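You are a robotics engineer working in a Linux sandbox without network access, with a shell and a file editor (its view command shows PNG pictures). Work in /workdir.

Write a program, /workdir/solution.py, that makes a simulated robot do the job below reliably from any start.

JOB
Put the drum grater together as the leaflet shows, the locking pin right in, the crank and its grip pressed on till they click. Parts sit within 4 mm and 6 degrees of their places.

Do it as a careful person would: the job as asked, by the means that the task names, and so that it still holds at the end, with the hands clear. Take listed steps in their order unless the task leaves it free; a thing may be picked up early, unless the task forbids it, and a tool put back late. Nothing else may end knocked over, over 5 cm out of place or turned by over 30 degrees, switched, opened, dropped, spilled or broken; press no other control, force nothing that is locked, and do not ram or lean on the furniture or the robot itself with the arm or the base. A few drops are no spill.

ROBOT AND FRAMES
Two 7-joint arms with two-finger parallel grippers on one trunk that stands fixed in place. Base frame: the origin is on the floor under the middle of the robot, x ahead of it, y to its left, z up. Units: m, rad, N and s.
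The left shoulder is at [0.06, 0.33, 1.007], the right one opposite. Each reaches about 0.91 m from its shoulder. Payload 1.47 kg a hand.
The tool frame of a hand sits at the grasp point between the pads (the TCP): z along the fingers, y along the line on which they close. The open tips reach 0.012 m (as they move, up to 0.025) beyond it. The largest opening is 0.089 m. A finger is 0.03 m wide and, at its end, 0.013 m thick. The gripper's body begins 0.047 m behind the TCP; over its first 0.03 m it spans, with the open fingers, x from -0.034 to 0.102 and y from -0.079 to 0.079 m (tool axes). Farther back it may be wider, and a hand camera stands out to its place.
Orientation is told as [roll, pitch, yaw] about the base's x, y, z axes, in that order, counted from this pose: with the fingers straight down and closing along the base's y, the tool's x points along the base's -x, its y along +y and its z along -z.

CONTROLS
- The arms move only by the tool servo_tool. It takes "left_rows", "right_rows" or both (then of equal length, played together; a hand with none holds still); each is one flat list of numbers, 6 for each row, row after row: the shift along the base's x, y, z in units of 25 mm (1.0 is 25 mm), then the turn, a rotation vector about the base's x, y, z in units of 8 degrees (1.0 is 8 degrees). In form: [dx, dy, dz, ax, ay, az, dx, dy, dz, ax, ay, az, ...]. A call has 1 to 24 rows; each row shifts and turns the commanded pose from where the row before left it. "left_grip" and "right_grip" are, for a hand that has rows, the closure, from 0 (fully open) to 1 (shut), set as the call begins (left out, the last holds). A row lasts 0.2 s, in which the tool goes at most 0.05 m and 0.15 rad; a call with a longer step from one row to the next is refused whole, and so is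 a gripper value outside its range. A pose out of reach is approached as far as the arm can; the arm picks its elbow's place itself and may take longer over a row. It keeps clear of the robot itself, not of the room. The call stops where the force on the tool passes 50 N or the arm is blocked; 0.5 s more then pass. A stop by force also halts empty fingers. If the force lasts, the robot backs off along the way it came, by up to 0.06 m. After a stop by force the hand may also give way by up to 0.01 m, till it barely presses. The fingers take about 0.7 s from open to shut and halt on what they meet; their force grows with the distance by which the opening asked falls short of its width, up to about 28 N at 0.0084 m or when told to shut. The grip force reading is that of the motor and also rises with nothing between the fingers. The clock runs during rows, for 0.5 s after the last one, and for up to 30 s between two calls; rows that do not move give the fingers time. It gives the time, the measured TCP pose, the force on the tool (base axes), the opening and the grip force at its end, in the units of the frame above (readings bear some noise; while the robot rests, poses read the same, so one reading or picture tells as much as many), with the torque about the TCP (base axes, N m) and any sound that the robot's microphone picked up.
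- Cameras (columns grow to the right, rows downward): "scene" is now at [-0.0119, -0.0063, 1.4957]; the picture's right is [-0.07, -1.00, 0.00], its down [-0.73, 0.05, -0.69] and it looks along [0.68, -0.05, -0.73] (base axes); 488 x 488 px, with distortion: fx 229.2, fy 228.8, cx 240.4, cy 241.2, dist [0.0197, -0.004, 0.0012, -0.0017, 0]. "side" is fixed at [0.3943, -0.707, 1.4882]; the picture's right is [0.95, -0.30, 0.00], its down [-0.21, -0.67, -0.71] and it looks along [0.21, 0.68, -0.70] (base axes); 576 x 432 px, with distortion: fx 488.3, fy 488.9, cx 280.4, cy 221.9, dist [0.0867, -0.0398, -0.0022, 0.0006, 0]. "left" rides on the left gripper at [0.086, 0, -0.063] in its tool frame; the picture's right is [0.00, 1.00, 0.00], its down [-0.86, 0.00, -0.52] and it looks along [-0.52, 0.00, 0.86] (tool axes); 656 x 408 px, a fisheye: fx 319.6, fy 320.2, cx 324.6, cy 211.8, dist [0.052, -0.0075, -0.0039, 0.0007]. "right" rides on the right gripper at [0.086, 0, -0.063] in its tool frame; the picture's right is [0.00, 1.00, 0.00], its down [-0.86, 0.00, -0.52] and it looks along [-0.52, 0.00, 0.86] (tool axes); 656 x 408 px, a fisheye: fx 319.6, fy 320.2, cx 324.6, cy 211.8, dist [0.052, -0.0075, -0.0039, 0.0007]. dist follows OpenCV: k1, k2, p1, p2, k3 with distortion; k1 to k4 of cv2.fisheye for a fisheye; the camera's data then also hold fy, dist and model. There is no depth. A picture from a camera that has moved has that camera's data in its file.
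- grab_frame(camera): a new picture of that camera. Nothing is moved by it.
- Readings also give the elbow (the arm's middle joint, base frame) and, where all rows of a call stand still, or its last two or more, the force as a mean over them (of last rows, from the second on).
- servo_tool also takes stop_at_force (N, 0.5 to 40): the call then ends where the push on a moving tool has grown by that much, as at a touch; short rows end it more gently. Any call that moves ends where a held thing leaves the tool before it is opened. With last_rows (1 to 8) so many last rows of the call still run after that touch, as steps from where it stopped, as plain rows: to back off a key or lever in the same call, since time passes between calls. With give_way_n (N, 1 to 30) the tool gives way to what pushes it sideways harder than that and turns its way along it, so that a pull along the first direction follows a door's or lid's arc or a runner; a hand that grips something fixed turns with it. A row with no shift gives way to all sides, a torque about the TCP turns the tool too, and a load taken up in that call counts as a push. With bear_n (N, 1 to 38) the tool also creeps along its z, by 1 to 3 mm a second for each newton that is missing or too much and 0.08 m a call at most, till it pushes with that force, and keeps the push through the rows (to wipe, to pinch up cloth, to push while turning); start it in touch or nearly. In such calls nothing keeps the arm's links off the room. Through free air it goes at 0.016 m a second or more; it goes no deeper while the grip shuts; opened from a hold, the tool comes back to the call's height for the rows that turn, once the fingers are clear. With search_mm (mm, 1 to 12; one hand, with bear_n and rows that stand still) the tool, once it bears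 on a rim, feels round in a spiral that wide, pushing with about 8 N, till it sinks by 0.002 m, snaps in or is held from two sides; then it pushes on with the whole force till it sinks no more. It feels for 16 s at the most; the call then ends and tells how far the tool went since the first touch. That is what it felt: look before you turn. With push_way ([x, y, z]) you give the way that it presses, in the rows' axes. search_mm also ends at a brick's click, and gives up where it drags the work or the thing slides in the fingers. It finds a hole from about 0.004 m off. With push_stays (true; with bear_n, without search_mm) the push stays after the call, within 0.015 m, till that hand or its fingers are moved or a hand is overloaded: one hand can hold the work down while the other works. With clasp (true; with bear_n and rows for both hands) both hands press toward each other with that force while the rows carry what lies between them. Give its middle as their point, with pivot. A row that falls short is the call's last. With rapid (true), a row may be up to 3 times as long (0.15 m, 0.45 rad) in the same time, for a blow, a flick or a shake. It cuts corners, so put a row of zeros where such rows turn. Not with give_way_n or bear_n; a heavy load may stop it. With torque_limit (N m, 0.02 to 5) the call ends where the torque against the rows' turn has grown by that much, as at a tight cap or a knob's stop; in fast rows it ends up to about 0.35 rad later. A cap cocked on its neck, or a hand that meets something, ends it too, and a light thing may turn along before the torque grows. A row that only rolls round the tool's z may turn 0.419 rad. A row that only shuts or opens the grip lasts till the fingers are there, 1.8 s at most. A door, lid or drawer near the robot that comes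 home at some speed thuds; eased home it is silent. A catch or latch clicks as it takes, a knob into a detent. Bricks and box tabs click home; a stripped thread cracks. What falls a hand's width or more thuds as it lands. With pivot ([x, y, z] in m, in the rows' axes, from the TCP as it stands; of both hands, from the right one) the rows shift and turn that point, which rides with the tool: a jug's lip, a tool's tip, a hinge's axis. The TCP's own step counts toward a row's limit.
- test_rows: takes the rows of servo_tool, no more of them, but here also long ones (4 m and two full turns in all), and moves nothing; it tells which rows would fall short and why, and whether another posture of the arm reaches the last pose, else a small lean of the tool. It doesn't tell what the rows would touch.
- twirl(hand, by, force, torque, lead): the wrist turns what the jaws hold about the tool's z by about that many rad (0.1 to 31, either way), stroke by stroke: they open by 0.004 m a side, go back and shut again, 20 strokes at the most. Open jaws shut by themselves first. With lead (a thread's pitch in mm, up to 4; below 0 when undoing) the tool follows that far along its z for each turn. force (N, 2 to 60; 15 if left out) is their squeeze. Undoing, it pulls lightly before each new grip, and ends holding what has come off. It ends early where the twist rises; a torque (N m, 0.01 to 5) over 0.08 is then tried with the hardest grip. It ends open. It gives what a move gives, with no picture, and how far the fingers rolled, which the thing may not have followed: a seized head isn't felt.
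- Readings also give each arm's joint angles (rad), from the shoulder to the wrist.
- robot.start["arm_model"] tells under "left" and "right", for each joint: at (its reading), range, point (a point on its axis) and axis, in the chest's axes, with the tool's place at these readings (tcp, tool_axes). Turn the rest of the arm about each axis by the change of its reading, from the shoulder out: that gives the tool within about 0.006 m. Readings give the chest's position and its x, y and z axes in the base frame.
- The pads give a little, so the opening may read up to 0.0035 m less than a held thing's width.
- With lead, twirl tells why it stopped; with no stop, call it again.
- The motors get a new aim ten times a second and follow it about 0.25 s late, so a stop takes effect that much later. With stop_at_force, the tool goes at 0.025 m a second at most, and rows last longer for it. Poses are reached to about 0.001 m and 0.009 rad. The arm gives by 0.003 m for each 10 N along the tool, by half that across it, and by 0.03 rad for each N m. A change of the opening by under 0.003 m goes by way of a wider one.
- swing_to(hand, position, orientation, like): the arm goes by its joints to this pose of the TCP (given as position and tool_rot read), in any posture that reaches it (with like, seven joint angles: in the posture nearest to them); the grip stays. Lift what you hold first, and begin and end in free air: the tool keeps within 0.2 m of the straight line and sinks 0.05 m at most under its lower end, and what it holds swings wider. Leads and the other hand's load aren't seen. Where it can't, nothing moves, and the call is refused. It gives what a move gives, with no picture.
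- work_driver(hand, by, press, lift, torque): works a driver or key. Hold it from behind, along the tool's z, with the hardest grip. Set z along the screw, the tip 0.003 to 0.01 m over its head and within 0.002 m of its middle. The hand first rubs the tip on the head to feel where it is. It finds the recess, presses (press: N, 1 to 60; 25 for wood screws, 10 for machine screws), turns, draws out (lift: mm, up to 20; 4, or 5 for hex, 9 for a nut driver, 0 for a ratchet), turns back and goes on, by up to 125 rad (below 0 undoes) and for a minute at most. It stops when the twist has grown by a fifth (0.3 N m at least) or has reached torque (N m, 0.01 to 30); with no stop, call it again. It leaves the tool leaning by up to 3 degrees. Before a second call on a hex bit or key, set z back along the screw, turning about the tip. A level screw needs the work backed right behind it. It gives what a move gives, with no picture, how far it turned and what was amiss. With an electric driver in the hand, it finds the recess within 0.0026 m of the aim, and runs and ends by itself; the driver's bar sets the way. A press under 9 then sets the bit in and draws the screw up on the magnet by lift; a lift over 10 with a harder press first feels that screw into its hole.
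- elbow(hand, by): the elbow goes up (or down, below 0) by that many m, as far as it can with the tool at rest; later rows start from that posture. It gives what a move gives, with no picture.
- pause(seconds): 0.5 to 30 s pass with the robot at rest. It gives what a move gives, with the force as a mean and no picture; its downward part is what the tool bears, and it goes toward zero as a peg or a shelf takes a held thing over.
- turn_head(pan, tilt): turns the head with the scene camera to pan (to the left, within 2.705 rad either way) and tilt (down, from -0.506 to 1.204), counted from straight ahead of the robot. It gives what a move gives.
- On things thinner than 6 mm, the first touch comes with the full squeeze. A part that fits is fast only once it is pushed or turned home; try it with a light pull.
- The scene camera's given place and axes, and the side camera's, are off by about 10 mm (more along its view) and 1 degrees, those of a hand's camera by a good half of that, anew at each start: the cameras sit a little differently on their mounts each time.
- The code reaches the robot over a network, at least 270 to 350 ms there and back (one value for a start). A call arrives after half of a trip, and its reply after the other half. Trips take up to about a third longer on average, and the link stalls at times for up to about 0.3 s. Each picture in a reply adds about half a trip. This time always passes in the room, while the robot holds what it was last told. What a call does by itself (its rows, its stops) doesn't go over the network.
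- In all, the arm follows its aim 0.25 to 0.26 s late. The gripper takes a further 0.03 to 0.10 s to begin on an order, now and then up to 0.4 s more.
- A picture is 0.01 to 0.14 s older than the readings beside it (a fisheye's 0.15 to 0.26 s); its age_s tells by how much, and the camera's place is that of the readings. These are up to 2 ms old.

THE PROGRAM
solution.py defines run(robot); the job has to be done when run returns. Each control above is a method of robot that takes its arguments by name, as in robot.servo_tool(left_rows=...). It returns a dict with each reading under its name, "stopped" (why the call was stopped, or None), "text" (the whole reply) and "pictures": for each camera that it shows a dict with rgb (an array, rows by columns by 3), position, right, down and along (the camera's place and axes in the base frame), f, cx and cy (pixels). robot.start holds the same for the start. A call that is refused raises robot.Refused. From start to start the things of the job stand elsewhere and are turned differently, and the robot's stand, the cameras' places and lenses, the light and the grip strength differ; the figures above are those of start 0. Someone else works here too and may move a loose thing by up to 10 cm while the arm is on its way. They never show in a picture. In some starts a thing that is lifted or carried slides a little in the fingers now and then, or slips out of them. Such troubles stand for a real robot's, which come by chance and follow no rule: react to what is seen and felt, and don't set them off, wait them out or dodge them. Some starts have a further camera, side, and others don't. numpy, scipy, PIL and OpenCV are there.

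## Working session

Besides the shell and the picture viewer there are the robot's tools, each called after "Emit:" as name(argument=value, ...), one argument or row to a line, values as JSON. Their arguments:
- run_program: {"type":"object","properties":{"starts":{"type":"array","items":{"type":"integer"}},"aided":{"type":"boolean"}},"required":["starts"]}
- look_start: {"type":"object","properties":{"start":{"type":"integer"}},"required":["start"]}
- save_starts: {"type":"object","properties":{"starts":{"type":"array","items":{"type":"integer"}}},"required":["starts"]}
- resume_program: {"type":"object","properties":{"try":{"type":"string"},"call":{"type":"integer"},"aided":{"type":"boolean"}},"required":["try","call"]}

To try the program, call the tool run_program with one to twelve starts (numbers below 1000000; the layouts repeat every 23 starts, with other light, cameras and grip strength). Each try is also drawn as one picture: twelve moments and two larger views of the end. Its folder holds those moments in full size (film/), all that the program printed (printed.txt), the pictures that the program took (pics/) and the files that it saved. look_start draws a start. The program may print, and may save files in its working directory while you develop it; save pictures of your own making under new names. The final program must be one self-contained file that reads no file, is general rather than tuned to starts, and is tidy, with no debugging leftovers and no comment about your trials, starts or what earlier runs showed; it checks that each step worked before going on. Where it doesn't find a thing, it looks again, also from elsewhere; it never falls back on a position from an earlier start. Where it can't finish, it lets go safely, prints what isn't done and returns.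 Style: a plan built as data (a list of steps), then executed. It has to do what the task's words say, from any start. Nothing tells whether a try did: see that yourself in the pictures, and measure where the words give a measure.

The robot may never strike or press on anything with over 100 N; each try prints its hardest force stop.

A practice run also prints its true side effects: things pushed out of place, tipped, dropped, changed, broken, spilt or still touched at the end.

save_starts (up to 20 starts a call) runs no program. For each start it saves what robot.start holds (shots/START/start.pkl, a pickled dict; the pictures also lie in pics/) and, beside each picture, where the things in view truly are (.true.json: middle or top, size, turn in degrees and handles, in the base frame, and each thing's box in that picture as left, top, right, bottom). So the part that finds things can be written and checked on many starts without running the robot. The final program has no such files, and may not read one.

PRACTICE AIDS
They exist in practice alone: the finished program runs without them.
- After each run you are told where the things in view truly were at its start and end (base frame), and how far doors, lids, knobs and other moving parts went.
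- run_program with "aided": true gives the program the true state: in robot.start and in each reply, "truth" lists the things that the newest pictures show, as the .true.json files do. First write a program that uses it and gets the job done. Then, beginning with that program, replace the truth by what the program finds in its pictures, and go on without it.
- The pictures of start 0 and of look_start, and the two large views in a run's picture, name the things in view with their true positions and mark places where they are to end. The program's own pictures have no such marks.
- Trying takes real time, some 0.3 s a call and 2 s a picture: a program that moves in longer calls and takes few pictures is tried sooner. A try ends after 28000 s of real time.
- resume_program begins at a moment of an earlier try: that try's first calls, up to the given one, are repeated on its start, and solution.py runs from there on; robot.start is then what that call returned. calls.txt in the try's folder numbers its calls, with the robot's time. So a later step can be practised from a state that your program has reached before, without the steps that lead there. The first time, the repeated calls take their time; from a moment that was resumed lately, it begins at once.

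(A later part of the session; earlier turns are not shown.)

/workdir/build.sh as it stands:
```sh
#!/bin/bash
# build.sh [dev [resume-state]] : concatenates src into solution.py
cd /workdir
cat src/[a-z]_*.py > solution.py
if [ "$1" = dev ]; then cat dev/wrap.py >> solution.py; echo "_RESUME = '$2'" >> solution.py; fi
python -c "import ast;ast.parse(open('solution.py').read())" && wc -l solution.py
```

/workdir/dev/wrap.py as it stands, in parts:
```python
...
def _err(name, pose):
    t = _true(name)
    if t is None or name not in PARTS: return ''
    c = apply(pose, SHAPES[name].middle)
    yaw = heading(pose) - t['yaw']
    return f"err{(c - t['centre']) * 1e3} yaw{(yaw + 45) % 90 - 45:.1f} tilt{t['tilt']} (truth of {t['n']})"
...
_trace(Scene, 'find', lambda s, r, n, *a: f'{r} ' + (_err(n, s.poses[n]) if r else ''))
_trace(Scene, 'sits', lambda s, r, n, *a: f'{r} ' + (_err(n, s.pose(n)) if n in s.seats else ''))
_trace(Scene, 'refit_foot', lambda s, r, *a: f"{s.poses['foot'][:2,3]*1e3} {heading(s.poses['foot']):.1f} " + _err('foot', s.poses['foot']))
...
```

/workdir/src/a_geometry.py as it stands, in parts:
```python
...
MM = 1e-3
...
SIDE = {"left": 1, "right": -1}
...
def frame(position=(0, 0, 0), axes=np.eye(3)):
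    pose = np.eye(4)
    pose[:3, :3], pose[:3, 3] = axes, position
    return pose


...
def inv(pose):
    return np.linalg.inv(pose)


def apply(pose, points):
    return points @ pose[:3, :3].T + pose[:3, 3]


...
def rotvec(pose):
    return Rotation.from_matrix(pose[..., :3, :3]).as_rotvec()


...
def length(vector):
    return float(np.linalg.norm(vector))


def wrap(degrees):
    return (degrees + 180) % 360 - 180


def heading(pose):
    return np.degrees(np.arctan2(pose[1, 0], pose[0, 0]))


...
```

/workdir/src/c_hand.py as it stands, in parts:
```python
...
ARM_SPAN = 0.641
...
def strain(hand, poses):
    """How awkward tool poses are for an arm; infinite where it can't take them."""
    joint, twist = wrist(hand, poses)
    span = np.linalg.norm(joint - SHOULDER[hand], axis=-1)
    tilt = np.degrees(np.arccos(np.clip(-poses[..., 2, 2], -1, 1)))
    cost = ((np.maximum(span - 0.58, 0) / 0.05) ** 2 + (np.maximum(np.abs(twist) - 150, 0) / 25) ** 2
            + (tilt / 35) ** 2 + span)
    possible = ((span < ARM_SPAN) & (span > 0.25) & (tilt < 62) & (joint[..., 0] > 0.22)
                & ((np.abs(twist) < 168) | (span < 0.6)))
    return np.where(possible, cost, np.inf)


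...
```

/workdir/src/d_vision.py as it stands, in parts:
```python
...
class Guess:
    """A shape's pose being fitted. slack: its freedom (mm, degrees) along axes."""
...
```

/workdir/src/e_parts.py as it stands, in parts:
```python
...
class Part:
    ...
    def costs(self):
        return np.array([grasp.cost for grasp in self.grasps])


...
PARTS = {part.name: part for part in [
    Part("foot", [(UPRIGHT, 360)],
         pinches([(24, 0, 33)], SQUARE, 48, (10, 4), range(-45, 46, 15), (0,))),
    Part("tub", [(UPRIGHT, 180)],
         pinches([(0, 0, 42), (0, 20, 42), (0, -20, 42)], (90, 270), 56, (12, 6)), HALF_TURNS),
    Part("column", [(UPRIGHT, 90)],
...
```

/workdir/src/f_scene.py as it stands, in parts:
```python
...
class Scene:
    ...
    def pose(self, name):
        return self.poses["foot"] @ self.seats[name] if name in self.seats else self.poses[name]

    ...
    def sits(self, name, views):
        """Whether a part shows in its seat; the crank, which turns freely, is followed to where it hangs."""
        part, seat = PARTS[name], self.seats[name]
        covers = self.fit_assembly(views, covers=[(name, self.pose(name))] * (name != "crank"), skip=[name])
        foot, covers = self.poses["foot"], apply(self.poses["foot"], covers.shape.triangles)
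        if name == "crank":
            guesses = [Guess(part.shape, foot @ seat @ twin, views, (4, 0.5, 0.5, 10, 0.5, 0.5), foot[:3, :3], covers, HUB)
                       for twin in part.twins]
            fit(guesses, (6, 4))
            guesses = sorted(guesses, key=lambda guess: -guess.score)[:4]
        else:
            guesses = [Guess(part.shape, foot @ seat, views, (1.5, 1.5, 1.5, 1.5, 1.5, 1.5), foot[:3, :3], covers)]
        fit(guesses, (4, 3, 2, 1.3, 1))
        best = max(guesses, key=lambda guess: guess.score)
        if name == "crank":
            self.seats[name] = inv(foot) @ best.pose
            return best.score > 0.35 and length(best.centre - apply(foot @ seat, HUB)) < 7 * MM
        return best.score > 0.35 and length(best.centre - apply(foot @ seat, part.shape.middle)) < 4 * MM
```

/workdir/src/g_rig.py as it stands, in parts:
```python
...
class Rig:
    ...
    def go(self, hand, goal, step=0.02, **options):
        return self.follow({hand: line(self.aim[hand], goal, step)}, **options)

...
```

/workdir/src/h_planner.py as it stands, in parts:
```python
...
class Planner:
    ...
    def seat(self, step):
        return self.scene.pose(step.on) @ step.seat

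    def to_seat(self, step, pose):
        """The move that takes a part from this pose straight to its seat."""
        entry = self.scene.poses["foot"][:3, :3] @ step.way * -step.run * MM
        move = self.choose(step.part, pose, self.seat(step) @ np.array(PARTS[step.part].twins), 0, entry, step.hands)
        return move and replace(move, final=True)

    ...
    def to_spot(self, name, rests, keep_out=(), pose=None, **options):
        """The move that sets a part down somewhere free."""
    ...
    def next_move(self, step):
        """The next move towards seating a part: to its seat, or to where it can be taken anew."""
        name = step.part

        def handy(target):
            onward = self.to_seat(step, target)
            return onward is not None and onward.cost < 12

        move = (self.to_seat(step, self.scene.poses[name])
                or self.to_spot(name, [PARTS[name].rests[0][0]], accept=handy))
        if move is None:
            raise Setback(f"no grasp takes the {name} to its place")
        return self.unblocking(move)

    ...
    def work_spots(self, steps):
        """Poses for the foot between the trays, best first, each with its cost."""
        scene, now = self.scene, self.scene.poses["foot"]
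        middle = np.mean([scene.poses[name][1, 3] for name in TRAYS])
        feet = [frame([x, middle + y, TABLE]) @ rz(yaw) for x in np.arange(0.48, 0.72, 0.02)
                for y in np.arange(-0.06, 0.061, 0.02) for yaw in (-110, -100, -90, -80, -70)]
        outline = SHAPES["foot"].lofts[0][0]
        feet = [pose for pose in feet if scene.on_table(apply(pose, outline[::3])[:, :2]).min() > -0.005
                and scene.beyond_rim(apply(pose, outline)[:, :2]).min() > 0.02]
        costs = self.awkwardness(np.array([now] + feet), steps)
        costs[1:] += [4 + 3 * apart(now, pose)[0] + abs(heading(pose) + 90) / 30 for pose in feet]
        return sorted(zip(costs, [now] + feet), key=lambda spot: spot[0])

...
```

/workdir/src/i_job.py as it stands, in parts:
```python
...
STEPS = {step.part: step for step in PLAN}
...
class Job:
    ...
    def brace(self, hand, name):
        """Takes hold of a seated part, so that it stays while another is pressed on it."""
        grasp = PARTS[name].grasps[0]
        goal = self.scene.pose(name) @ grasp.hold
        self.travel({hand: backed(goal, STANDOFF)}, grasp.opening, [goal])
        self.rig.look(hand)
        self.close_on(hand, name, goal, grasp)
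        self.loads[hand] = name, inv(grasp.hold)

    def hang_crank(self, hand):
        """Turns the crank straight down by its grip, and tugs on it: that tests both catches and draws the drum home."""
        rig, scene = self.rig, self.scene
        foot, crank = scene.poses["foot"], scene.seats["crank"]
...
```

View /workdir/pics/a.png

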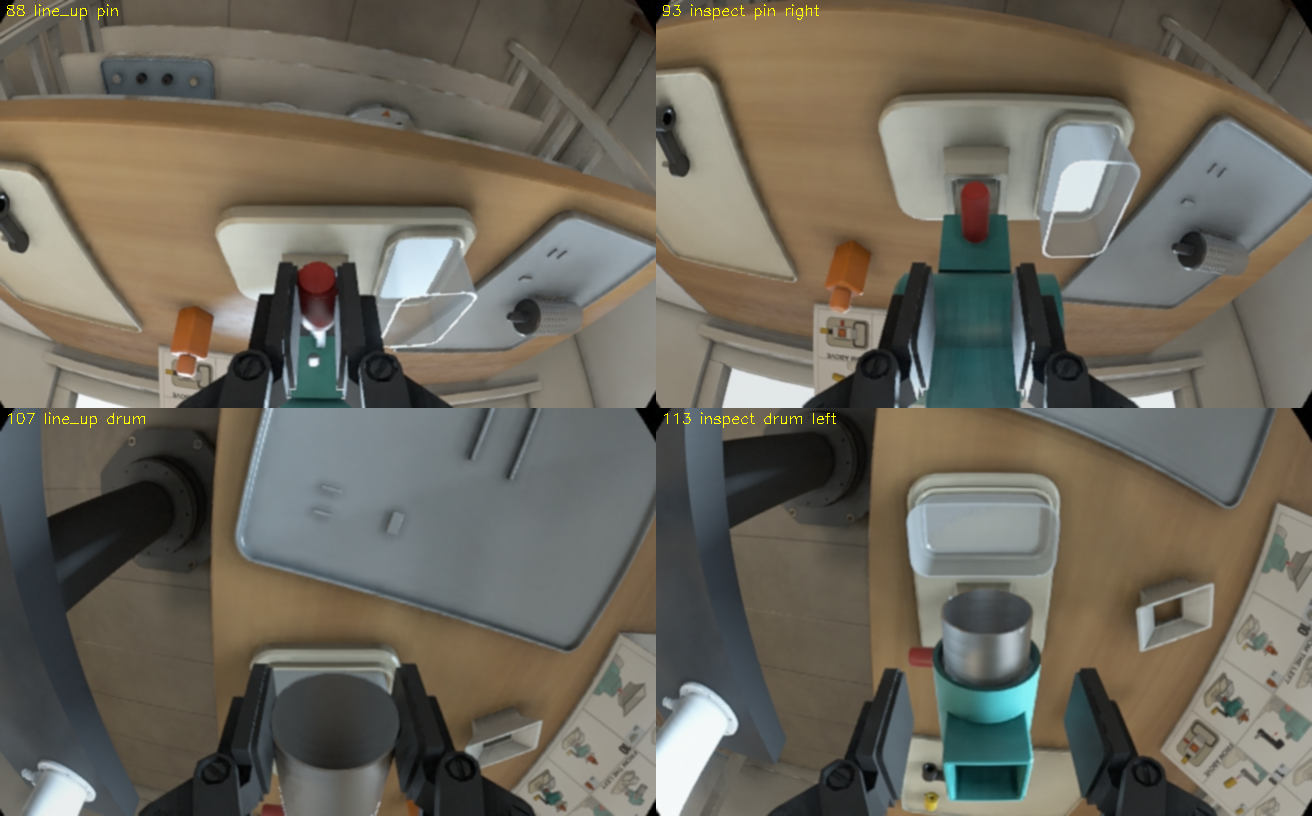

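```bash
cd /workdir; python - <<'EOF'
import re
def sub(f,a,b):
    s=open(f).read(); assert s.count(a)==1,(f,a,s.count(a)); open(f,'w').write(s.replace(a,b))
sub('src/c_hand.py','''    cost = ((np.maximum(span - 0.58, 0) / 0.05) ** 2 + (np.maximum(np.abs(twist) - 150, 0) / 25) ** 2
            + (tilt / 35) ** 2 + span)
    possible = ((span < ARM_SPAN) & (span > 0.25) & (tilt < 62) & (joint[..., 0] > 0.22)
''','''    across = np.maximum(-SIDE[hand] * poses[..., 1, 3], -SIDE[hand] * joint[..., 1])
    cost = ((np.maximum(span - 0.58, 0) / 0.05) ** 2 + (np.maximum(np.abs(twist) - 150, 0) / 25) ** 2
            + (tilt / 35) ** 2 + (np.maximum(across - 0.08, 0) / 0.1) ** 2 + span)
    possible = ((span < ARM_SPAN) & (span > 0.25) & (tilt < 62) & (joint[..., 0] > 0.22) & (across < 0.2)
''')
sub('src/h_planner.py','''        costs[1:] += [4 + 3''','''        costs[0] += np.inf if abs(heading(now) + 90) > 24 else 0
        costs[1:] += [4 + 3''')
sub('src/h_planner.py','''        move = (self.to_seat(step, self.scene.poses[name])
                or self.to_spot(name, [PARTS[name].rests[0][0]], accept=handy))
''','''        move = self.to_seat(step, self.scene.poses[name])
        if move is None or (move.cost > 5 and not move.blockers):
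            staged = self.to_spot(name, [PARTS[name].rests[0][0]], accept=handy)
            if staged and (move is None or staged.cost + 2 < move.cost):
                move = staged
''')
sub('src/h_planner.py','onward.cost < 12','onward.cost < 5')
sub('src/f_scene.py','''            guesses = [Guess(part.shape, foot @ seat, views, (1.5, 1.5, 1.5, 1.5, 1.5, 1.5), foot[:3, :3], covers)]
''','''            guesses = [Guess(part.shape, foot @ seat, views, (2.5, 2.5, 1.5, 1.5, 1.5, 1.5), foot[:3, :3], covers)]
''')
sub('src/f_scene.py','''        return best.score > 0.35 and length(best.centre - apply(foot @ seat, part.shape.middle)) < 4 * MM
''','''        self.last = inv(foot) @ best.pose
        if name == "drum":
            self.seats[name] = frame([self.last[0, 3], *seat[1:3, 3]])
        return best.score > 0.35 and length(best.centre - apply(foot @ seat, part.shape.middle)) < (8 if name == "drum" else 4) * MM
''')
sub('src/i_job.py','''        self.loads[hand] = name, inv(grasp.hold)

    def hang''','''        self.loads[hand] = name, inv(grasp.hold)
        self.scene.seats[name] = STEPS[name].seat
        self.rig.go(hand, self.scene.pose(name) @ grasp.hold, 0.001, stop_at_force=4)

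    def hang''')
sub('dev/wrap.py',"""(_err(n, s.pose(n)) if n in s.seats else ''))""","""(_err(n, s.pose(n)) if n in s.seats else '') + f" at{(s.seats[n] if n == 'crank' else s.last)[:3,3]*1e3} r{np.degrees(rotvec(s.seats[n] if n == 'crank' else s.last))}")""")
EOF
./build.sh dev; cd dev; export OPENBLAS_NUM_THREADS=1; (python t15.py $(seq 23 34) > /tmp/p1.txt &  python t15.py $(seq 35 45) > /tmp/p2.txt; wait); cat /tmp/p1.txt /tmp/p2.txt
```

```text
1825 solution.py
0 9s foo r c12.0 0/39/603>0/-60/572 [[0.62 0.02] -90 36 ] | tub l c9.2 24/94/611>0/24/540 ROLL | hou* l c6.9 45/-1/612>45/44/289
1 3s foo r c12.3 0/-150/555>0/23/557 [[ 0.64 -0.05] -90 41 ] | tub l c10.7 24/-84/617>0/-150/575 ROLL | hou r c6.4 45/-54/633>45/35/412
2 3s foo r c10.4 0/-48/581>0/121/488 [[ 0.54 -0.01] -90 38 ] | hou r c4.8 45/124/611>45/108/428
3 6s foo r c12.0 0/56/627>0/116/506 [[ 0.58 -0.05] -90 30 ]
4 1s 
5 3s foo r c9.7 0/95/476>0/-58/441 [[ 0.5  -0.04] -90 36 ]
6 3s foo l c9.7 0/18/542>0/-52/481 [[0.5  0.01] -90 19 ] | pus* r c1.2 0/-131/394>0/-134/464
7 4s foo r c10.3 0/-145/476>0/28/467 [[ 0.54 -0.05] -90 40 ] | pus* r c1.2 0/-49/482>0/-44/368 | hop r c4.5 30/-74/640>30/-70/446
8 14s foo r c10.9 15/-27/596>15/-17/418 [[ 0.54 -0.01] -132 28 pinch] | foo r c9.8 0/76/481>0/30/480 [[ 0.54 -0.03] -90 14 ] | cra r c8.3 12/-180/412>0/-157/503 ROLL | pus* r c1.2 0/-91/458>0/-81/465
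9 7s foo r c10.7 0/114/542>0/38/510 [[ 0.58 -0.03] -100 23 ] | hou* l c7.9 45/27/641>45/27/450
10 3s foo r c10.0 0/113/486>0/28/424 [[ 0.5  -0.07] -90 22 ] | tub r c4.1 30/-45/625>30/51/361 | hop* r c1.2 0/-12/444>0/-1/485
11 1s 
12 2s pus* r c1.1 0/-18/472>0/-18/501
13 3s foo r c10.3 0/145/487>0/26/457 [[ 0.54 -0.08] -90 29 ]
14 5s hou* r c2.5 15/23/598>15/24/513 | hop r c13.6 50/-52/626>45/-84/588 ROLL
15 32s foo l c11.6 15/-23/588>15/-16/451 [[0.58 0.11] -38 21 pinch] | col* l c1.9 0/138/500>0/124/425 | foo l c10.5 0/-14/514>0/-59/529 [[0.58 0.05] -90 14 ] | hou* r c4.1 30/8/591>30/-9/579 | hou r c4.9 15/-7/637>15/125/621 | hop r c4.9 30/74/639>30/-63/510
16 13s col* l c1.0 0/144/419>0/135/385 | foo l c11.8 0/119/634>0/36/446 [[0.48 0.05] -90 34 ]
17 9s foo l c9.4 0/-135/450>0/-53/451 [[0.48 0.04] -90 20 ] | pin* l c2.2 0/5/341>0/40/320
18 1s 
19 1s 
20 3s foo l c10.3 0/-135/565>0/35/513 [[0.54 0.01] -90 37 ] | tub l c6.5 12/80/598>0/28/471 ROLL
21 4s foo l c9.7 0/-117/491>0/43/501 [[ 0.48 -0.04] -90 35 ] | pus* r c1.2 0/-49/430>0/-60/345
22 65s col* r c1.5 0/14/535>0/17/367 | hou* r c2.2 0/-79/427>0/-64/473 | foo r c11.7 30/-0/586>30/11/376 [[ 0.54 -0.08] 20 31 pinch] | foo r c10.1 0/7/492>0/116/457 [[ 0.54 -0.08] -90 27 ]
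```

Emit:
run_program(
  starts=[11,17,4,18],
  aided=true,
)

```text
start 11: the program ran to its end; ended at 876 s after 441 calls; force stops 0; side effects: none; picture: runs/022_start11/film.png
truly, at the start (base frame, m): grater foot middle [0.5, -0.023, 0.762], turned -81.0 degrees; catch tub middle [0.677, 0.314, 0.769], turned -35.0 degrees; grater column middle [0.463, 0.363, 0.792], turned 161.0 degrees; grater housing middle [0.628, -0.358, 0.804], turned -145.0 degrees; locking pin middle [0.486, 0.187, 0.752], turned -97.0 degrees; grater drum middle [0.572, 0.258, 0.767], turned 3.0 degrees; feed hopper middle [0.703, -0.018, 0.757], turned -150.0 degrees; food pusher middle [0.667, -0.178, 0.781], turned 128.0 degrees; grater crank middle [0.5, -0.368, 0.756], turned -1.0 degrees; crank grip middle [0.477, -0.465, 0.756], turned 89.0 degrees; drum tray middle [0.587, 0.251, 0.746], turned -97.0 degrees; crank tray middle [0.593, -0.407, 0.746], turned -91.0 degrees
truly, at the end (base frame, m): grater foot middle [0.5, -0.023, 0.762], turned -81.0 degrees; catch tub middle [0.492, 0.034, 0.781], turned -81.0 degrees; grater column middle [0.504, -0.048, 0.804], turned 99.0 degrees; grater housing middle [0.504, -0.047, 0.88], turned -81.0 degrees; locking pin middle [0.487, -0.05, 0.835], turned -80.0 degrees; grater drum middle [0.503, -0.045, 0.885], turned -43.0 degrees; feed hopper middle [0.703, -0.018, 0.757], turned -150.0 degrees; food pusher middle [0.667, -0.178, 0.781], turned 128.0 degrees; grater crank middle [0.571, -0.351, 0.756], turned 1.0 degrees; crank grip middle [0.477, -0.465, 0.756], turned -128.0 degrees; crank tray middle [0.593, -0.407, 0.746], turned -91.0 degrees; drum tray middle [0.588, 0.25, 0.746],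 turned -97.0 degrees
Setback with the tub: the fingers did not get round the tub
Setback with the crank: the crank would not go in
Setback with the crank: the crank would not go in
Setback with the crank: the crank would not go in
Setback with the crank: the crank would not go in
Setback with the crank: the crank would not go in
Not done: crank, grip, hopper, pusher

start 17: the program ran to its end; ended at 700 s after 334 calls; force stops 0; side effects: none; picture: runs/022_start17/film.png
truly, at the start (base frame, m): grater foot middle [0.519, 0.04, 0.762], turned -169.0 degrees; catch tub middle [0.731, 0.124, 0.765], turned 138.0 degrees; grater column middle [0.403, 0.413, 0.788], turned -2.0 degrees; grater housing middle [0.759, -0.155, 0.804], turned -170.0 degrees; locking pin middle [0.495, 0.273, 0.752], turned -91.0 degrees; grater drum middle [0.574, 0.352, 0.767], turned 83.0 degrees; feed hopper middle [0.754, -0.02, 0.757], turned 110.0 degrees; food pusher middle [0.411, -0.107, 0.781], turned 122.0 degrees; grater crank middle [0.523, -0.2, 0.756], turned 2.0 degrees; crank grip middle [0.506, -0.297, 0.756], turned 99.0 degrees; crank tray middle [0.619, -0.232, 0.746], turned -88.0 degrees; drum tray middle [0.589, 0.347, 0.746], turned -91.0 degrees
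truly, at the end (base frame, m): grater foot middle [0.479, 0.04, 0.762], turned -95.0 degrees; catch tub middle [0.484, 0.099, 0.781], turned 86.0 degrees; grater column middle [0.477, 0.016, 0.804], turned -94.0 degrees; grater housing middle [0.477, 0.016, 0.88], turned -94.0 degrees; locking pin middle [0.46, 0.017, 0.835], turned -95.0 degrees; grater drum middle [0.477, 0.018, 0.885], turned 176.0 degrees; feed hopper middle [0.477, 0.015, 0.944], turned 86.0 degrees; food pusher middle [0.477, 0.016, 0.949], turned 177.0 degrees; grater crank middle [0.472, -0.053, 0.854], turned -165.0 degrees; crank grip middle [0.471, -0.073, 0.823], turned -5.0 degrees; drum tray middle [0.589, 0.346, 0.746], turned -91.0 degrees; crank tray middle [0.62, -0.232, 0.746], turned -87.0 degrees
Setback with the crank: the fingers did not get round the crank
Setback with the grip: the grip would not go in
The grater is put together.

start 4: the program ran to its end; ended at 796 s after 389 calls; force stops 0; side effects: none; picture: runs/022_start4/film.png
truly, at the start (base frame, m): grater foot middle [0.627, -0.129, 0.762], turned -83.0 degrees; catch tub middle [0.788, 0.0, 0.765], turned 154.0 degrees; grater column middle [0.491, 0.181, 0.792], turned 171.0 degrees; grater housing middle [0.784, -0.141, 0.8], turned 162.0 degrees; locking pin middle [0.54, 0.137, 0.752], turned -96.0 degrees; grater drum middle [0.625, 0.209, 0.767], turned 53.0 degrees; feed hopper middle [0.681, -0.407, 0.761], turned 173.0 degrees; food pusher middle [0.742, -0.507, 0.785], turned -10.0 degrees; grater crank middle [0.554, -0.363, 0.756], turned -5.0 degrees; crank grip middle [0.525, -0.458, 0.756], turned 85.0 degrees; crank tray middle [0.645, -0.408, 0.746], turned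 -95.0 degrees; drum tray middle [0.639, 0.202, 0.746], turned -96.0 degrees
truly, at the end (base frame, m): grater foot middle [0.627, -0.129, 0.762], turned -83.0 degrees; catch tub middle [0.62, -0.072, 0.781], turned 97.0 degrees; grater column middle [0.63, -0.154, 0.804], turned 97.0 degrees; grater housing middle [0.63, -0.154, 0.88], turned -83.0 degrees; locking pin middle [0.614, -0.157, 0.835], turned -81.0 degrees; grater drum middle [0.63, -0.15, 0.885], turned 7.0 degrees; feed hopper middle [0.681, -0.407, 0.761], turned 173.0 degrees; food pusher middle [0.742, -0.507, 0.785], turned -10.0 degrees; grater crank middle [0.545, -0.35, 0.756], turned 0.0 degrees; crank grip middle [0.525, -0.458, 0.756], turned -179.0 degrees; crank tray middle [0.645, -0.408, 0.746], turned -95.0 degrees; drum tray middle [0.642, 0.201, 0.746], turned -96.0 degrees
Setback with the housing: the housing would not go in
Setback with the crank: the fingers did not get round the drum
Setback with the crank: the fingers did not get round the drum
Setback with the crank: the fingers did not get round the drum
Setback with the crank: the fingers did not get round the drum
Setback with the crank: the fingers did not get round the drum
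Not done: crank, grip, hopper, pusher

start 18: the program ran to its end; ended at 710 s after 343 calls; force stops 0; side effects: none; picture: runs/022_start18/film.png
truly, at the start (base frame, m): grater foot middle [0.474, -0.067, 0.762], turned -89.0 degrees; catch tub middle [0.766, -0.009, 0.765], turned -63.0 degrees; grater column middle [0.544, 0.081, 0.788], turned -92.0 degrees; grater housing middle [0.603, -0.198, 0.8], turned 70.0 degrees; locking pin middle [0.515, 0.153, 0.752], turned -87.0 degrees; grater drum middle [0.587, 0.238, 0.767], turned 88.0 degrees; feed hopper middle [0.772, -0.149, 0.757], turned 122.0 degrees; food pusher middle [0.628, -0.323, 0.785], turned -132.0 degrees; grater crank middle [0.501, -0.327, 0.756], turned 0.0 degrees; crank grip middle [0.48, -0.424, 0.756], turned 89.0 degrees; drum tray middle [0.603, 0.234, 0.746], turned -87.0 degrees; crank tray middle [0.595, -0.364, 0.746], turned -90.0 degrees
truly, at the end (base frame, m): grater foot middle [0.474, -0.067, 0.762], turned -89.0 degrees; catch tub middle [0.474, -0.008, 0.781], turned -89.0 degrees; grater column middle [0.475, -0.092, 0.804], turned -90.0 degrees; grater housing middle [0.475, -0.091, 0.88], turned -91.0 degrees; locking pin middle [0.457, -0.093, 0.835], turned -89.0 degrees; grater drum middle [0.475, -0.089, 0.885], turned -14.0 degrees; feed hopper middle [0.772, -0.149, 0.757], turned 122.0 degrees; food pusher middle [0.628, -0.323, 0.785], turned -132.0 degrees; grater crank middle [0.497, -0.3, 0.756], turned -180.0 degrees; crank grip middle [0.48, -0.424, 0.756], turned 89.0 degrees; crank tray middle [0.595, -0.364, 0.746], turned -90.0 degrees; drum tray middle [0.603, 0.234, 0.746], turned -87.0 degrees
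Setback with the crank: the crank would not go in
Setback with the crank: the crank was not found
Setback with the crank: the crank would not go in
Setback with the crank: the crank was not found
Setback with the crank: the crank would not go in
Not done: crank, grip, hopper, pusher
```

```bash
cd /workdir; sed -i 's/(rep\[.stopped.\] or ..)\[:150\]/(rep["stopped"] or "").replace("the force on the tool changed by as much as was asked", "F").split("; the commanded")[0][:150]/' dev/wrap.py; L(){ sed -e 's/the force on the tool changed.*//' -e 's/(truth of [0-9]*)//' -e 's/ \[[0-9]*s\]$//' -e 's/<.*>//' $1 | cut -c1-200; }; L runs/022_start11/log.txt | awk '/attempt crank/{f=1} f{print; if(++n>62)exit}'; echo; L runs/022_start11/log.txt | grep -B8 -m1 SETBACK; echo; L runs/022_start4/log.txt | grep -B26 -m1 SETBACK;  L runs/022_start4/log.txt | grep -B6 -m1 "SETBACK the fing"
```

```text
145   314s attempt crank
145   314s   next_move crank -> 
145   314s   approach 
147   319s     . servo lx15 p[ 467.7  411.1 1006.7] F[-0.3  0.2  0. ] w52.4  
149   323s     . servo rx15 p[ 504.8 -361.3  835.5] F[ 0.1  0.2 -0.7] w25.4 {'right_grip': 0.72} 
151   325s     view#34 right
151   325s     confirm crank  -> True err[-0.4  0.1 -0.3] yaw-0.3 tilt90 
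151   325s   pick 
151   325s     close_on right crank  
152   330s       . servo rx15 p[ 503.9 -363.3  771.5] F[ 0.2 -0.1  0.1] w25.4 {'stop_at_force': 10} 
153   331s       . servo rx1 p[ 504.5 -363.5  771.6] F[-0.4 -0.3 -0.4] w11.5 {'right_grip': 1.0} 
154   332s     . servo rx3 p[ 503.8 -362.8  791.7] F[ 1.  -0.5  0.3] w11.5  
154   332s   carry 
156   336s     . servo rx14 p[ 549.5 -144.9  914.7] F[-0.2  0.8  0. ] w11.5  
156   336s   brace left drum
158   341s     . servo lx16 p[494.   19.  957.6] F[-0.2  0.9  0. ] w60.6 {'left_grip': 0.32} 
160   343s     view#35 left
160   343s     close_on left drum  
161   347s       . servo lx14 p[494.6  19.3 895.1] F[-0.3 -0.2  0.7] w60.6 {'stop_at_force': 10} 
162   349s       . servo lx1 p[494.5  19.3 895.4] F[ 0.6  0.7 -0.6] w46.4 {'left_grip': 1.0} 
163   351s     . servo lx4 p[494.8  16.9 895.5] F[ 0.2  0.9 -0.4] w46.4 {'stop_at_force': 4} stopped in row 4 (left hand): 
163   351s   line_up  
165   352s     view#36 right
165   352s     fit_held crank   -> score0.57 d[ 0.2 -0.1  0.6] r[-0.1  0.5  0.1] err[ 0.5  0.  -0.9] yaw-0.1 tilt90 
165   352s     fit_assembly  -> score0.55 seen571 err[-0.2 -0.2  0.8] yaw0.0 tilt0 
165   352s   home_in crank right  
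166   357s       . servo rx15 p[ 541.9 -108.5  913.6] F[ 0.5 -2.9 -0.2] w11.5 {'stop_at_force': 18} 
166   357s     push right   21 1.50 18 -> 0.6
167   359s     . servo rx5 p[ 542.6 -105.3  914.6] F[ 2.  -6.5 -0.2] w11.5 {'stop_at_force': 18} 
168   362s   . servo rx9 p[ 546.9 -144.4  913.5] F[-0.3 -0.5 -0.6] w11.5  
168   362s   line_up  
170   363s     view#37 right
170   363s     fit_held crank   -> score0.57 d[ 0.2 -0.   0. ] r[-0.1 -0.   0.1] err[ 0.2  0.7 -0.4] yaw-0.3 tilt90 
170   363s     fit_assembly  -> score0.57 seen581 err[0.1 0.3 0.7] yaw0.3 tilt0 
170   363s   home_in crank right  
171   368s       . servo rx15 p[ 543.6 -107.3  914.3] F[-0.2 -3.4 -0.1] w11.5 {'stop_at_force': 18} 
171   368s     push right   21 1.50 18 -> 0.1
172   370s     . servo rx5 p[ 543.9 -104.5  914.4] F[ 1.6 -7.9  3.1] w11.5 {'stop_at_force': 18} 
173   373s   . servo rx9 p[ 548.7 -144.6  913.9] F[ 0.9  0.4 -0.7] w11.5  
173   373s   line_up  
175   374s     view#38 right
175   374s     fit_held crank   -> score0.57 d[-0.1 -0.1 -0.1] r[-0.1  0.   0.1] err[-0.3  0.2 -1. ] yaw0.0 tilt90 
175   374s     fit_assembly  -> score0.58 seen580 err[-0.2  0.2  0.7] yaw0.4 tilt0 
175   374s   home_in crank right  
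176   379s       . servo rx15 p[ 542.4 -107.5  913.9] F[ 2.6 -2.8  1.4] w11.5 {'stop_at_force': 18} 
176   379s     push right   21 1.50 18 -> 0.1
177   381s     . servo rx5 p[ 542.5 -105.5  914.6] F[ 2.4 -6.3  2. ] w11.5 {'stop_at_force': 18} 
178   384s   . servo rx9 p[ 548.4 -144.   913.8] F[-0.5  0.7  0.4] w11.5  
178   384s   let_go
178   384s     release left
179   385s       . servo lx1 p[494.6  16.5 894.7] F[ 0.9 -0.7  0.2] w62.3 {'left_grip': 0.3} 
180   387s       . servo lx7 p[495.4  16.4 959.3] F[ 1.  -0.8 -0.6] w62.3  
180   387s     carry 
182   391s       . servo rx13 p[ 575.  -345.5  795.6] F[-0.3  0.7 -0.2] w11.5  
183   394s       . servo rx15 p[ 575.7 -345.4  771.8] F[0.2 0.  0.2] w11.5 {'stop_at_force': 5} stopped in row 10 (right hand): 
183   394s     push right   0 15 5 -> -0.3
183   394s     release right
184   396s       . servo rx1 p[ 574.6 -345.3  771.8] F[-0.2 -0.3 -0.3] w27.5 {'right_grip': 0.69} 
185   398s       . servo rx8 p[ 575.8 -345.7  836.7] F[ 0.2  0.4 -0.2] w27.5  
185   398s   survey
188   405s     . servo lx24 p[ 550.6  163.9 1011.6] F[ 0.4  0.9 -0.3] w88.7 rx24 p[ 559.  -190.3 1011.1] F[ 0.1 -0.2  0. ] w88.6 {'left_grip': 0.0, 'right_grip': 0.0} 
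189   407s     . servo lx5 p[ 560.6  191.5 1010.7] F[0.6 0.  0.3] w88.7 rx5 p[ 559.  -190.3 1011.1] F[-0.1  0.6 -0.4] w88.6 {'left_grip': 0.0, 'right_grip': 0.0} 
191   408s     view#39 left

 28    63s     view#10 left
 28    63s     confirm tub  -> True err[-0.4 -0.2  0. ] yaw-0.6 tilt0 
 28    63s   pick 
 28    63s     close_on left tub  
 29    68s       . servo lx15 p[674.8 312.2 794.4] F[-0.3  0.7 -0.3] w70.0 {'stop_at_force': 10} 
 30    70s       . servo lx1 p[674.8 312.1 794.5] F[-0.1 -0.4 -0.6] w0.0 {'left_grip': 1.0} 
 31    72s       . servo lx1 p[674.8 312.  794.4] F[-0.7  0.1 -0.6] w70.0 {'left_grip': 0.21} 
 32    73s       . servo lx4 p[676.5 312.9 858.8] F[ 0.  -0.6 -0.4] w70.0  
 32    73s       SETBACK the fingers did not get round the tub

171   421s   inspect drum left
173   422s     view#39 left
173   422s       fit_assembly  -> score0.65 seen689 err[ 1.2 -2.1  0.8] yaw0.0 tilt0 
173   422s     sits drum  -> True err[ 0.6 -1.2  1.3] yaw0.0 tilt90  at[ 20.2  -0.6 145.4] r[-0.  -0.3 -0. ]
173   422s attempt crank
173   422s   next_move crank -> 
173   422s   approach 
175   428s     . servo lx17 p[ 465.5  413.  1007.1] F[-0.6 -0.6 -0.2] w52.3  
177   433s     . servo rx15 p[ 562.6 -356.8  835.4] F[0.4 0.4 0.9] w24.3 {'right_grip': 0.72} 
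179   434s     view#40 right
179   434s     confirm crank  -> True err[ 1.1  0.9 -0.3] yaw-0.2 tilt90 
179   434s   pick 
179   434s     close_on right crank  
180   439s       . servo rx15 p[ 558.8 -356.7  770.9] F[-0.1  0.6  0. ] w24.3 {'stop_at_force': 10} 
181   440s       . servo rx1 p[ 558.9 -356.7  770.9] F[ 0.1 -0.3 -0.1] w11.4 {'right_grip': 1.0} 
182   442s     . servo rx3 p[ 558.3 -357.4  790.6] F[-0.7  0.3  0.1] w11.4  
182   442s   carry 
184   445s     . servo rx12 p[ 670.7 -255.2  913.1] F[ 0.6 -0.3  0.7] w11.4  
184   445s   brace left drum
186   451s     . servo lx18 p[606.6 -79.1 958.6] F[ 0.1 -0.2 -0.5] w60.5 {'left_grip': 0.32} 
188   452s     view#41 left
188   452s     close_on left drum  
189   454s       . servo lx16 p[618.9 -84.7 948.1] F[-0.4 -0.2 -0.8] w60.5 {'stop_at_force': 10} 
190   456s       . servo lx1 p[619.  -84.7 948.2] F[-0.1  0.6 -0.4] w0.1 {'left_grip': 1.0} 
191   458s       . servo lx1 p[619.  -84.7 948.2] F[0.8 0.5 0.9] w60.4 {'left_grip': 0.32} 
192   459s       . servo lx4 p[616.8 -84.  963.7] F[ 0.8 -0.4 -0.4] w60.4  
192   459s       SETBACK the fingers did not get round the drum
188   452s     view#41 left
188   452s     close_on left drum  
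189   454s       . servo lx16 p[618.9 -84.7 948.1] F[-0.4 -0.2 -0.8] w60.5 {'stop_at_force': 10} 
190   456s       . servo lx1 p[619.  -84.7 948.2] F[-0.1  0.6 -0.4] w0.1 {'left_grip': 1.0} 
191   458s       . servo lx1 p[619.  -84.7 948.2] F[0.8 0.5 0.9] w60.4 {'left_grip': 0.32} 
192   459s       . servo lx4 p[616.8 -84.  963.7] F[ 0.8 -0.4 -0.4] w60.4  
192   459s       SETBACK the fingers did not get round the drum
```

```bash
cd /workdir; cat > dev/L <<'EOF'
#!/bin/bash
sed -e 's/the force on the tool changed.*//' -e 's/(truth of [0-9]*)//' -e 's/ \[[0-9]*s\]$//' -e 's/<.*>//' -e "s/{'[a-z]*_grip[^}]*}//" -e "s/{'stop_at_force': \([0-9.]*\)}/sf\1/" -e 's/  */ /g' /workdir/runs/$1/log.txt | grep -v "view#" | cut -c1-200
EOF
chmod +x dev/L; dev/L 022_start17 | awk '/attempt crank/{f=1} /attempt hopper/{exit} f' | grep -v "rx[0-9]* p.* lx\|lx[0-9]* p.* rx\|find [htp]"; dev/L 022_start11 | grep "find tub"; dev/L 022_start4 | grep -B22 "housing would not" | head -30;  dev/L 022_start4 | grep -A12 -m1 "attempt housing"
```

```text
146 335s attempt crank
146 335s next_move crank -> 
146 335s approach 
148 340s . servo lx14 p[ 466.5 412.4 1007.6] F[-0.2 0.4 1.2] w62.3 
150 347s . servo rx24 p[ 519. -216.8 1009.3] F[0.6 0.6 0.4] w25.3 
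151 350s . servo rx12 p[ 524.5 -191.4 836. ] F[ 1.1 -0.3 0.8] w25.3 
153 351s confirm crank -> True err[ 1.2 0.9 -0.3] yaw0.7 tilt90 
153 351s pick 
153 351s close_on right crank 
154 355s . servo rx14 p[ 530.1 -193.6 792.3] F[-1. 0.5 2. ] w25.3 sf10 stopped in row 12 (right hand): 
155 357s . servo rx4 p[ 529.3 -194.3 856.8] F[ 1.5 -0.8 -0.3] w25.3 
155 357s SETBACK the fingers did not get round the crank
155 357s let_go
155 357s survey
179 383s find crank -> True err[ 0.6 1.4 -0.3] yaw0.4 tilt90 
179 383s find grip -> True err[ 1.1 0.8 -0.3] yaw1.5 tilt90 
179 383s next_move crank -> 
179 383s approach 
181 400s . servo rx24 p[ 564.8 -204.6 1009.7] F[ 0.5 -0.7 0.1] w24.6 
182 403s . servo rx12 p[ 579.3 -177.9 840.5] F[-0.2 -0.4 -0.3] w24.6 
184 405s confirm crank -> True err[ 1.1 0.9 -0.3] yaw0.5 tilt90 
184 405s pick 
184 405s close_on right crank 
185 410s . servo rx15 p[ 574.6 -176.7 776.9] F[0.8 0.9 0.1] w24.6 sf10 
186 411s . servo rx1 p[ 573.8 -176.9 776.6] F[-1.1 0.2 -0.1] w11.5 
187 412s . servo rx3 p[ 573.8 -176.1 795.1] F[ 0.3 -0.4 -0.4] w11.5 
187 412s carry 
189 416s . servo rx11 p[499.5 -89.4 907.1] F[ 0.5 -0.4 -1.4] w11.5 
189 416s brace left drum
191 420s . servo lx15 p[481.9 82.1 959.6] F[-0.1 -0.3 0.4] w60.9 
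193 422s close_on left drum 
194 426s . servo lx13 p[481.9 82.3 894.1] F[-0.6 -0.2 0.2] w60.9 sf10 
195 428s . servo lx1 p[481.8 82.2 894.2] F[ 0.3 -0.2 -0.1] w46.1 
196 429s . servo lx5 p[481.3 78.3 894.5] F[0.8 4.3 1. ] w46.1 sf4 
196 429s line_up 
198 431s fit_held crank -> score0.81 d[-0.4 0.1 -0.3] r[ 0. -0.1 0.1] err[ 2. -0. 0.6] yaw-0.1 tilt90 
198 431s fit_assembly -> score0.58 seen633 err[ 1.6 -2.2 0.8] yaw0.8 tilt0 
198 431s home_in crank right 
199 436s . servo rx17 p[507.3 -53.9 907.4] F[-0.2 -1.1 -0.9] w11.5 sf18 
199 436s push right 21 1.50 18 -> -0.8
200 438s . servo rx5 p[507.6 -51. 906. ] F[ 0.1 -2.8 -1.8] w11.5 sf18 heard: snap
200 438s release right
201 439s . servo rx1 p[508.1 -51. 907.1] F[ 0.3 -3.8 -0.3] w17.2 
202 442s . servo rx8 p[506.6 -49.2 972.3] F[ 0.4 -0.8 0.9] w17.7 
202 442s release left
203 443s . servo lx1 p[481.3 77.5 894. ] F[ 0.1 -0.2 -0.2] w62.7 
204 445s . servo lx7 p[480.4 76.4 957.8] F[ 0.3 -0.6 0.7] w62.7 
204 445s inspect crank right
208 451s . servo lx14 p[ 464.9 409.9 1008.6] F[-0.1 -0.2 -0.2] w62.7 
210 458s . servo rx24 p[484.6 -71.7 972.5] F[0. 0.9 0.2] w88.4 
211 463s . servo rx18 p[468.6 -87.1 937.4] F[-0.8 0.3 -0.4] w88.4 
215 468s . servo rx9 p[474.7 -89.6 935.8] F[-0.2 0.5 0.2] w88.4 
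217 469s fit_assembly -> score0.54 seen1319 err[0.7 1.2 0.8] yaw1.1 tilt0 
217 469s sits crank -> True err[0.5 1. 0.9] yaw-0.9 tilt90 at[ 94.2 -13.8 118.9] r[-26.7 -0.2 -0. ]
217 469s attempt grip
217 469s next_move grip -> 
217 469s approach 
219 478s . servo rx12 p[ 507.1 -321.8 836.5] F[ 0.1 -0.2 0.2] w37.5 
221 479s confirm grip -> True err[ 1. 1.1 -0.3] yaw0.7 tilt90 
221 479s pick 
221 479s close_on right grip 
222 483s . servo rx14 p[ 508.8 -306.9 775. ] F[-0.1 -0.2 -0.3] w37.5 sf10 
223 485s . servo rx1 p[ 509. -307. 775.] F[-0.2 -0.1 0.2] w23.5 
224 486s . servo rx3 p[ 508.9 -306.1 794.6] F[-0.3 0.1 -0.2] w23.5 
224 486s carry 
226 490s . servo rx13 p[ 445.8 -121.8 849.6] F[0.4 0. 0.2] w23.5 
226 490s line_up 
228 492s fit_held grip -> score0.62 d[-0.2 -0.2 -0.7] r[ 0.1 -1. 0.2] err[0.6 1.4 1. ] yaw-2.2 tilt90 
228 492s fit_assembly -> score0.57 seen167 err[0.3 2.3 0.8] yaw1.3 tilt0 
228 492s home_in grip right 
229 496s . servo rx15 p[449.3 -78.8 850.3] F[-0.8 -0.8 0.3] w23.5 sf10 
229 496s push right 22 1.50 10 -> -2.7
230 498s . servo rx5 p[450.2 -74.4 850.6] F[-0.6 -2.4 -0.1] w23.5 sf10 
231 501s . servo rx9 p[ 446.7 -118. 849.8] F[-0.3 0.3 0.2] w23.5 
231 501s line_up 
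233 502s fit_held grip -> score0.62 d[ 0.3 -0.1 -0.2] r[ 0. -0. 0.1] err[0.4 0.9 1. ] yaw-4.3 tilt89 
233 502s fit_assembly -> score0.59 seen175 err[0.2 2.2 0.8] yaw1.8 tilt0 
233 502s home_in grip right 
234 507s . servo rx15 p[450.1 -80. 849.6] F[ 0.2 -1.3 -0.9] w23.5 sf10 
234 507s push right 22 1.50 10 -> -1.6
235 509s . servo rx5 p[451.8 -76. 849.6] F[-0.8 -3. 0.4] w23.5 sf10 
236 512s . servo rx9 p[ 447.3 -118.7 849.1] F[ 0.1 -0.8 -0.3] w23.5 
236 512s line_up 
238 513s fit_held grip -> score0.59 d[0. 0.1 0.2] r[-0. -0.4 0.2] err[0.7 1.1 0.9] yaw-5.3 tilt89 
238 513s fit_assembly -> score0.57 seen170 err[-0.2 2.3 0.8] yaw2.0 tilt0 
238 513s home_in grip right 
239 518s . servo rx15 p[449.6 -80.4 850. ] F[ 0.9 -0.8 -0.9] w23.5 sf10 
239 518s push right 22 1.50 10 -> -1.1
240 520s . servo rx5 p[450.4 -76.2 849.8] F[ 0.4 -1.3 0.2] w23.5 sf10 
241 522s . servo rx9 p[ 446.8 -119.7 849.4] F[-0.4 0. -0.1] w23.5 
241 522s let_go
241 522s carry 
243 529s . servo rx23 p[ 502.8 -193.8 799. ] F[-0.3 0.1 -0.8] w23.5 
244 532s . servo rx15 p[ 503.8 -193.7 775.5] F[-0.4 0.4 0. ] w23.5 sf5 stopped in row 10 (right hand): 
244 532s push right 0 15 5 -> 0.9
244 532s release right
245 533s . servo rx1 p[ 503.9 -194.4 775.3] F[-0.7 0.5 0. ] w39.4 
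246 535s . servo rx8 p[ 517.8 -186.9 839.5] F[-0.1 0.2 -0.1] w39.4 
246 535s survey
270 560s find grip -> True err[ 0.4 0.2 -0.3] yaw-0.9 tilt90 
270 560s next_move grip -> 
270 560s approach 
272 574s . servo rx19 p[ 520.6 -182.9 837.5] F[ 1.1 -0.1 0.3] w36.7 
274 576s confirm grip -> True err[ 0. -0.8 -0.3] yaw-0.7 tilt90 
274 576s pick 
274 576s close_on right grip 
275 580s . servo rx14 p[ 503. -193.1 773.9] F[0.6 1.1 1.1] w36.7 sf10 
276 582s . servo rx1 p[ 503. -193. 774.1] F[0.1 0.3 0.3] w23.5 
277 583s . servo rx3 p[ 502.7 -193.5 793.1] F[-0.5 -1. -0.7] w23.5 
277 583s carry 
279 590s . servo rx24 p[ 449.1 -116.5 864.2] F[-1. 0.4 -0.1] w23.5 
280 591s . servo rx1 p[ 448.3 -116.6 847.8] F[ 0.7 0. -0.3] w23.5 
280 591s line_up 
282 592s fit_held grip -> score0.58 d[-1. -0.3 -1. ] r[ 0.1 -0.4 0.1] err[1. 0.4 1.4] yaw0.1 tilt90 
282 592s fit_assembly -> score0.62 seen172 err[-0. 2.8 0.8] yaw1.6 tilt0 
282 592s home_in grip right 
283 597s . servo rx15 p[448.1 -78.5 848.6] F[ 0. 0.1 -1.8] w23.5 sf10 
283 597s push right 22 1.50 10 -> -1.3
284 599s . servo rx5 p[449.3 -73.6 849. ] F[-0.6 -1.1 1.5] w23.5 sf10 heard: snap
284 599s hang_crank right
285 602s . servo rx10 p[469.3 -75.6 842.9] F[-0.1 -3.7 3.9] w23.5 sf12 
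286 605s . servo rx14 p[468.3 -84.1 842.6] F[-0.8 2.3 1.1] w23.5 sf4 stopped in row 14 (right hand): 
287 606s . servo rx2 p[468.2 -82.5 841.7] F[0.7 1.4 1.9] w23.5 
287 606s release right
288 608s . servo rx1 p[468.2 -83.3 841.6] F[ 0.5 -0.4 -0.9] w39.5 
289 610s . servo rx7 p[458.6 -98.4 903.6] F[-0.6 -0.5 -0.3] w39.5 
289 610s inspect grip right
291 611s fit_assembly -> score0.67 seen480 err[0.6 1.9 0.8] yaw0.9 tilt0 
291 611s sits grip -> True err[ 0.3 -0.2 1.3] yaw0.9 tilt90 at[114.8 0.8 84.5] r[-0. 0.1 0.1]
 24 25s find tub -> True err[-0.4 1.3 0. ] yaw-0.7 tilt0 
 57 101s find tub -> True err[ 0.1 -0.2 0. ] yaw-0.2 tilt0 
 57 126s attempt housing
 57 126s next_move housing -> 
 57 126s approach 
 59 129s . servo rx6 p[ 766. -135.2 926.2] F[-0.3 -0.3 0.4] w57.6 
 61 131s confirm housing -> True err[0.4 0.3 0. ] yaw0.0 tilt0 
 61 131s pick 
 61 131s close_on right housing 
 62 136s . servo rx14 p[ 781.6 -137.8 861.6] F[-0.9 -0.9 -0.5] w57.6 sf10 
 63 138s . servo rx1 p[ 781.9 -138.6 861.7] F[ 0.9 -1.1 -0.6] w43.9 
 64 139s . servo rx3 p[ 781.9 -138.9 882.3] F[-0.6 0.4 -1.8] w43.9 
 64 139s carry 
 66 145s . servo rx23 p[ 631. -154.9 988.3] F[ 0. 0.4 -1.8] w43.9 
 66 145s line_up 
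```

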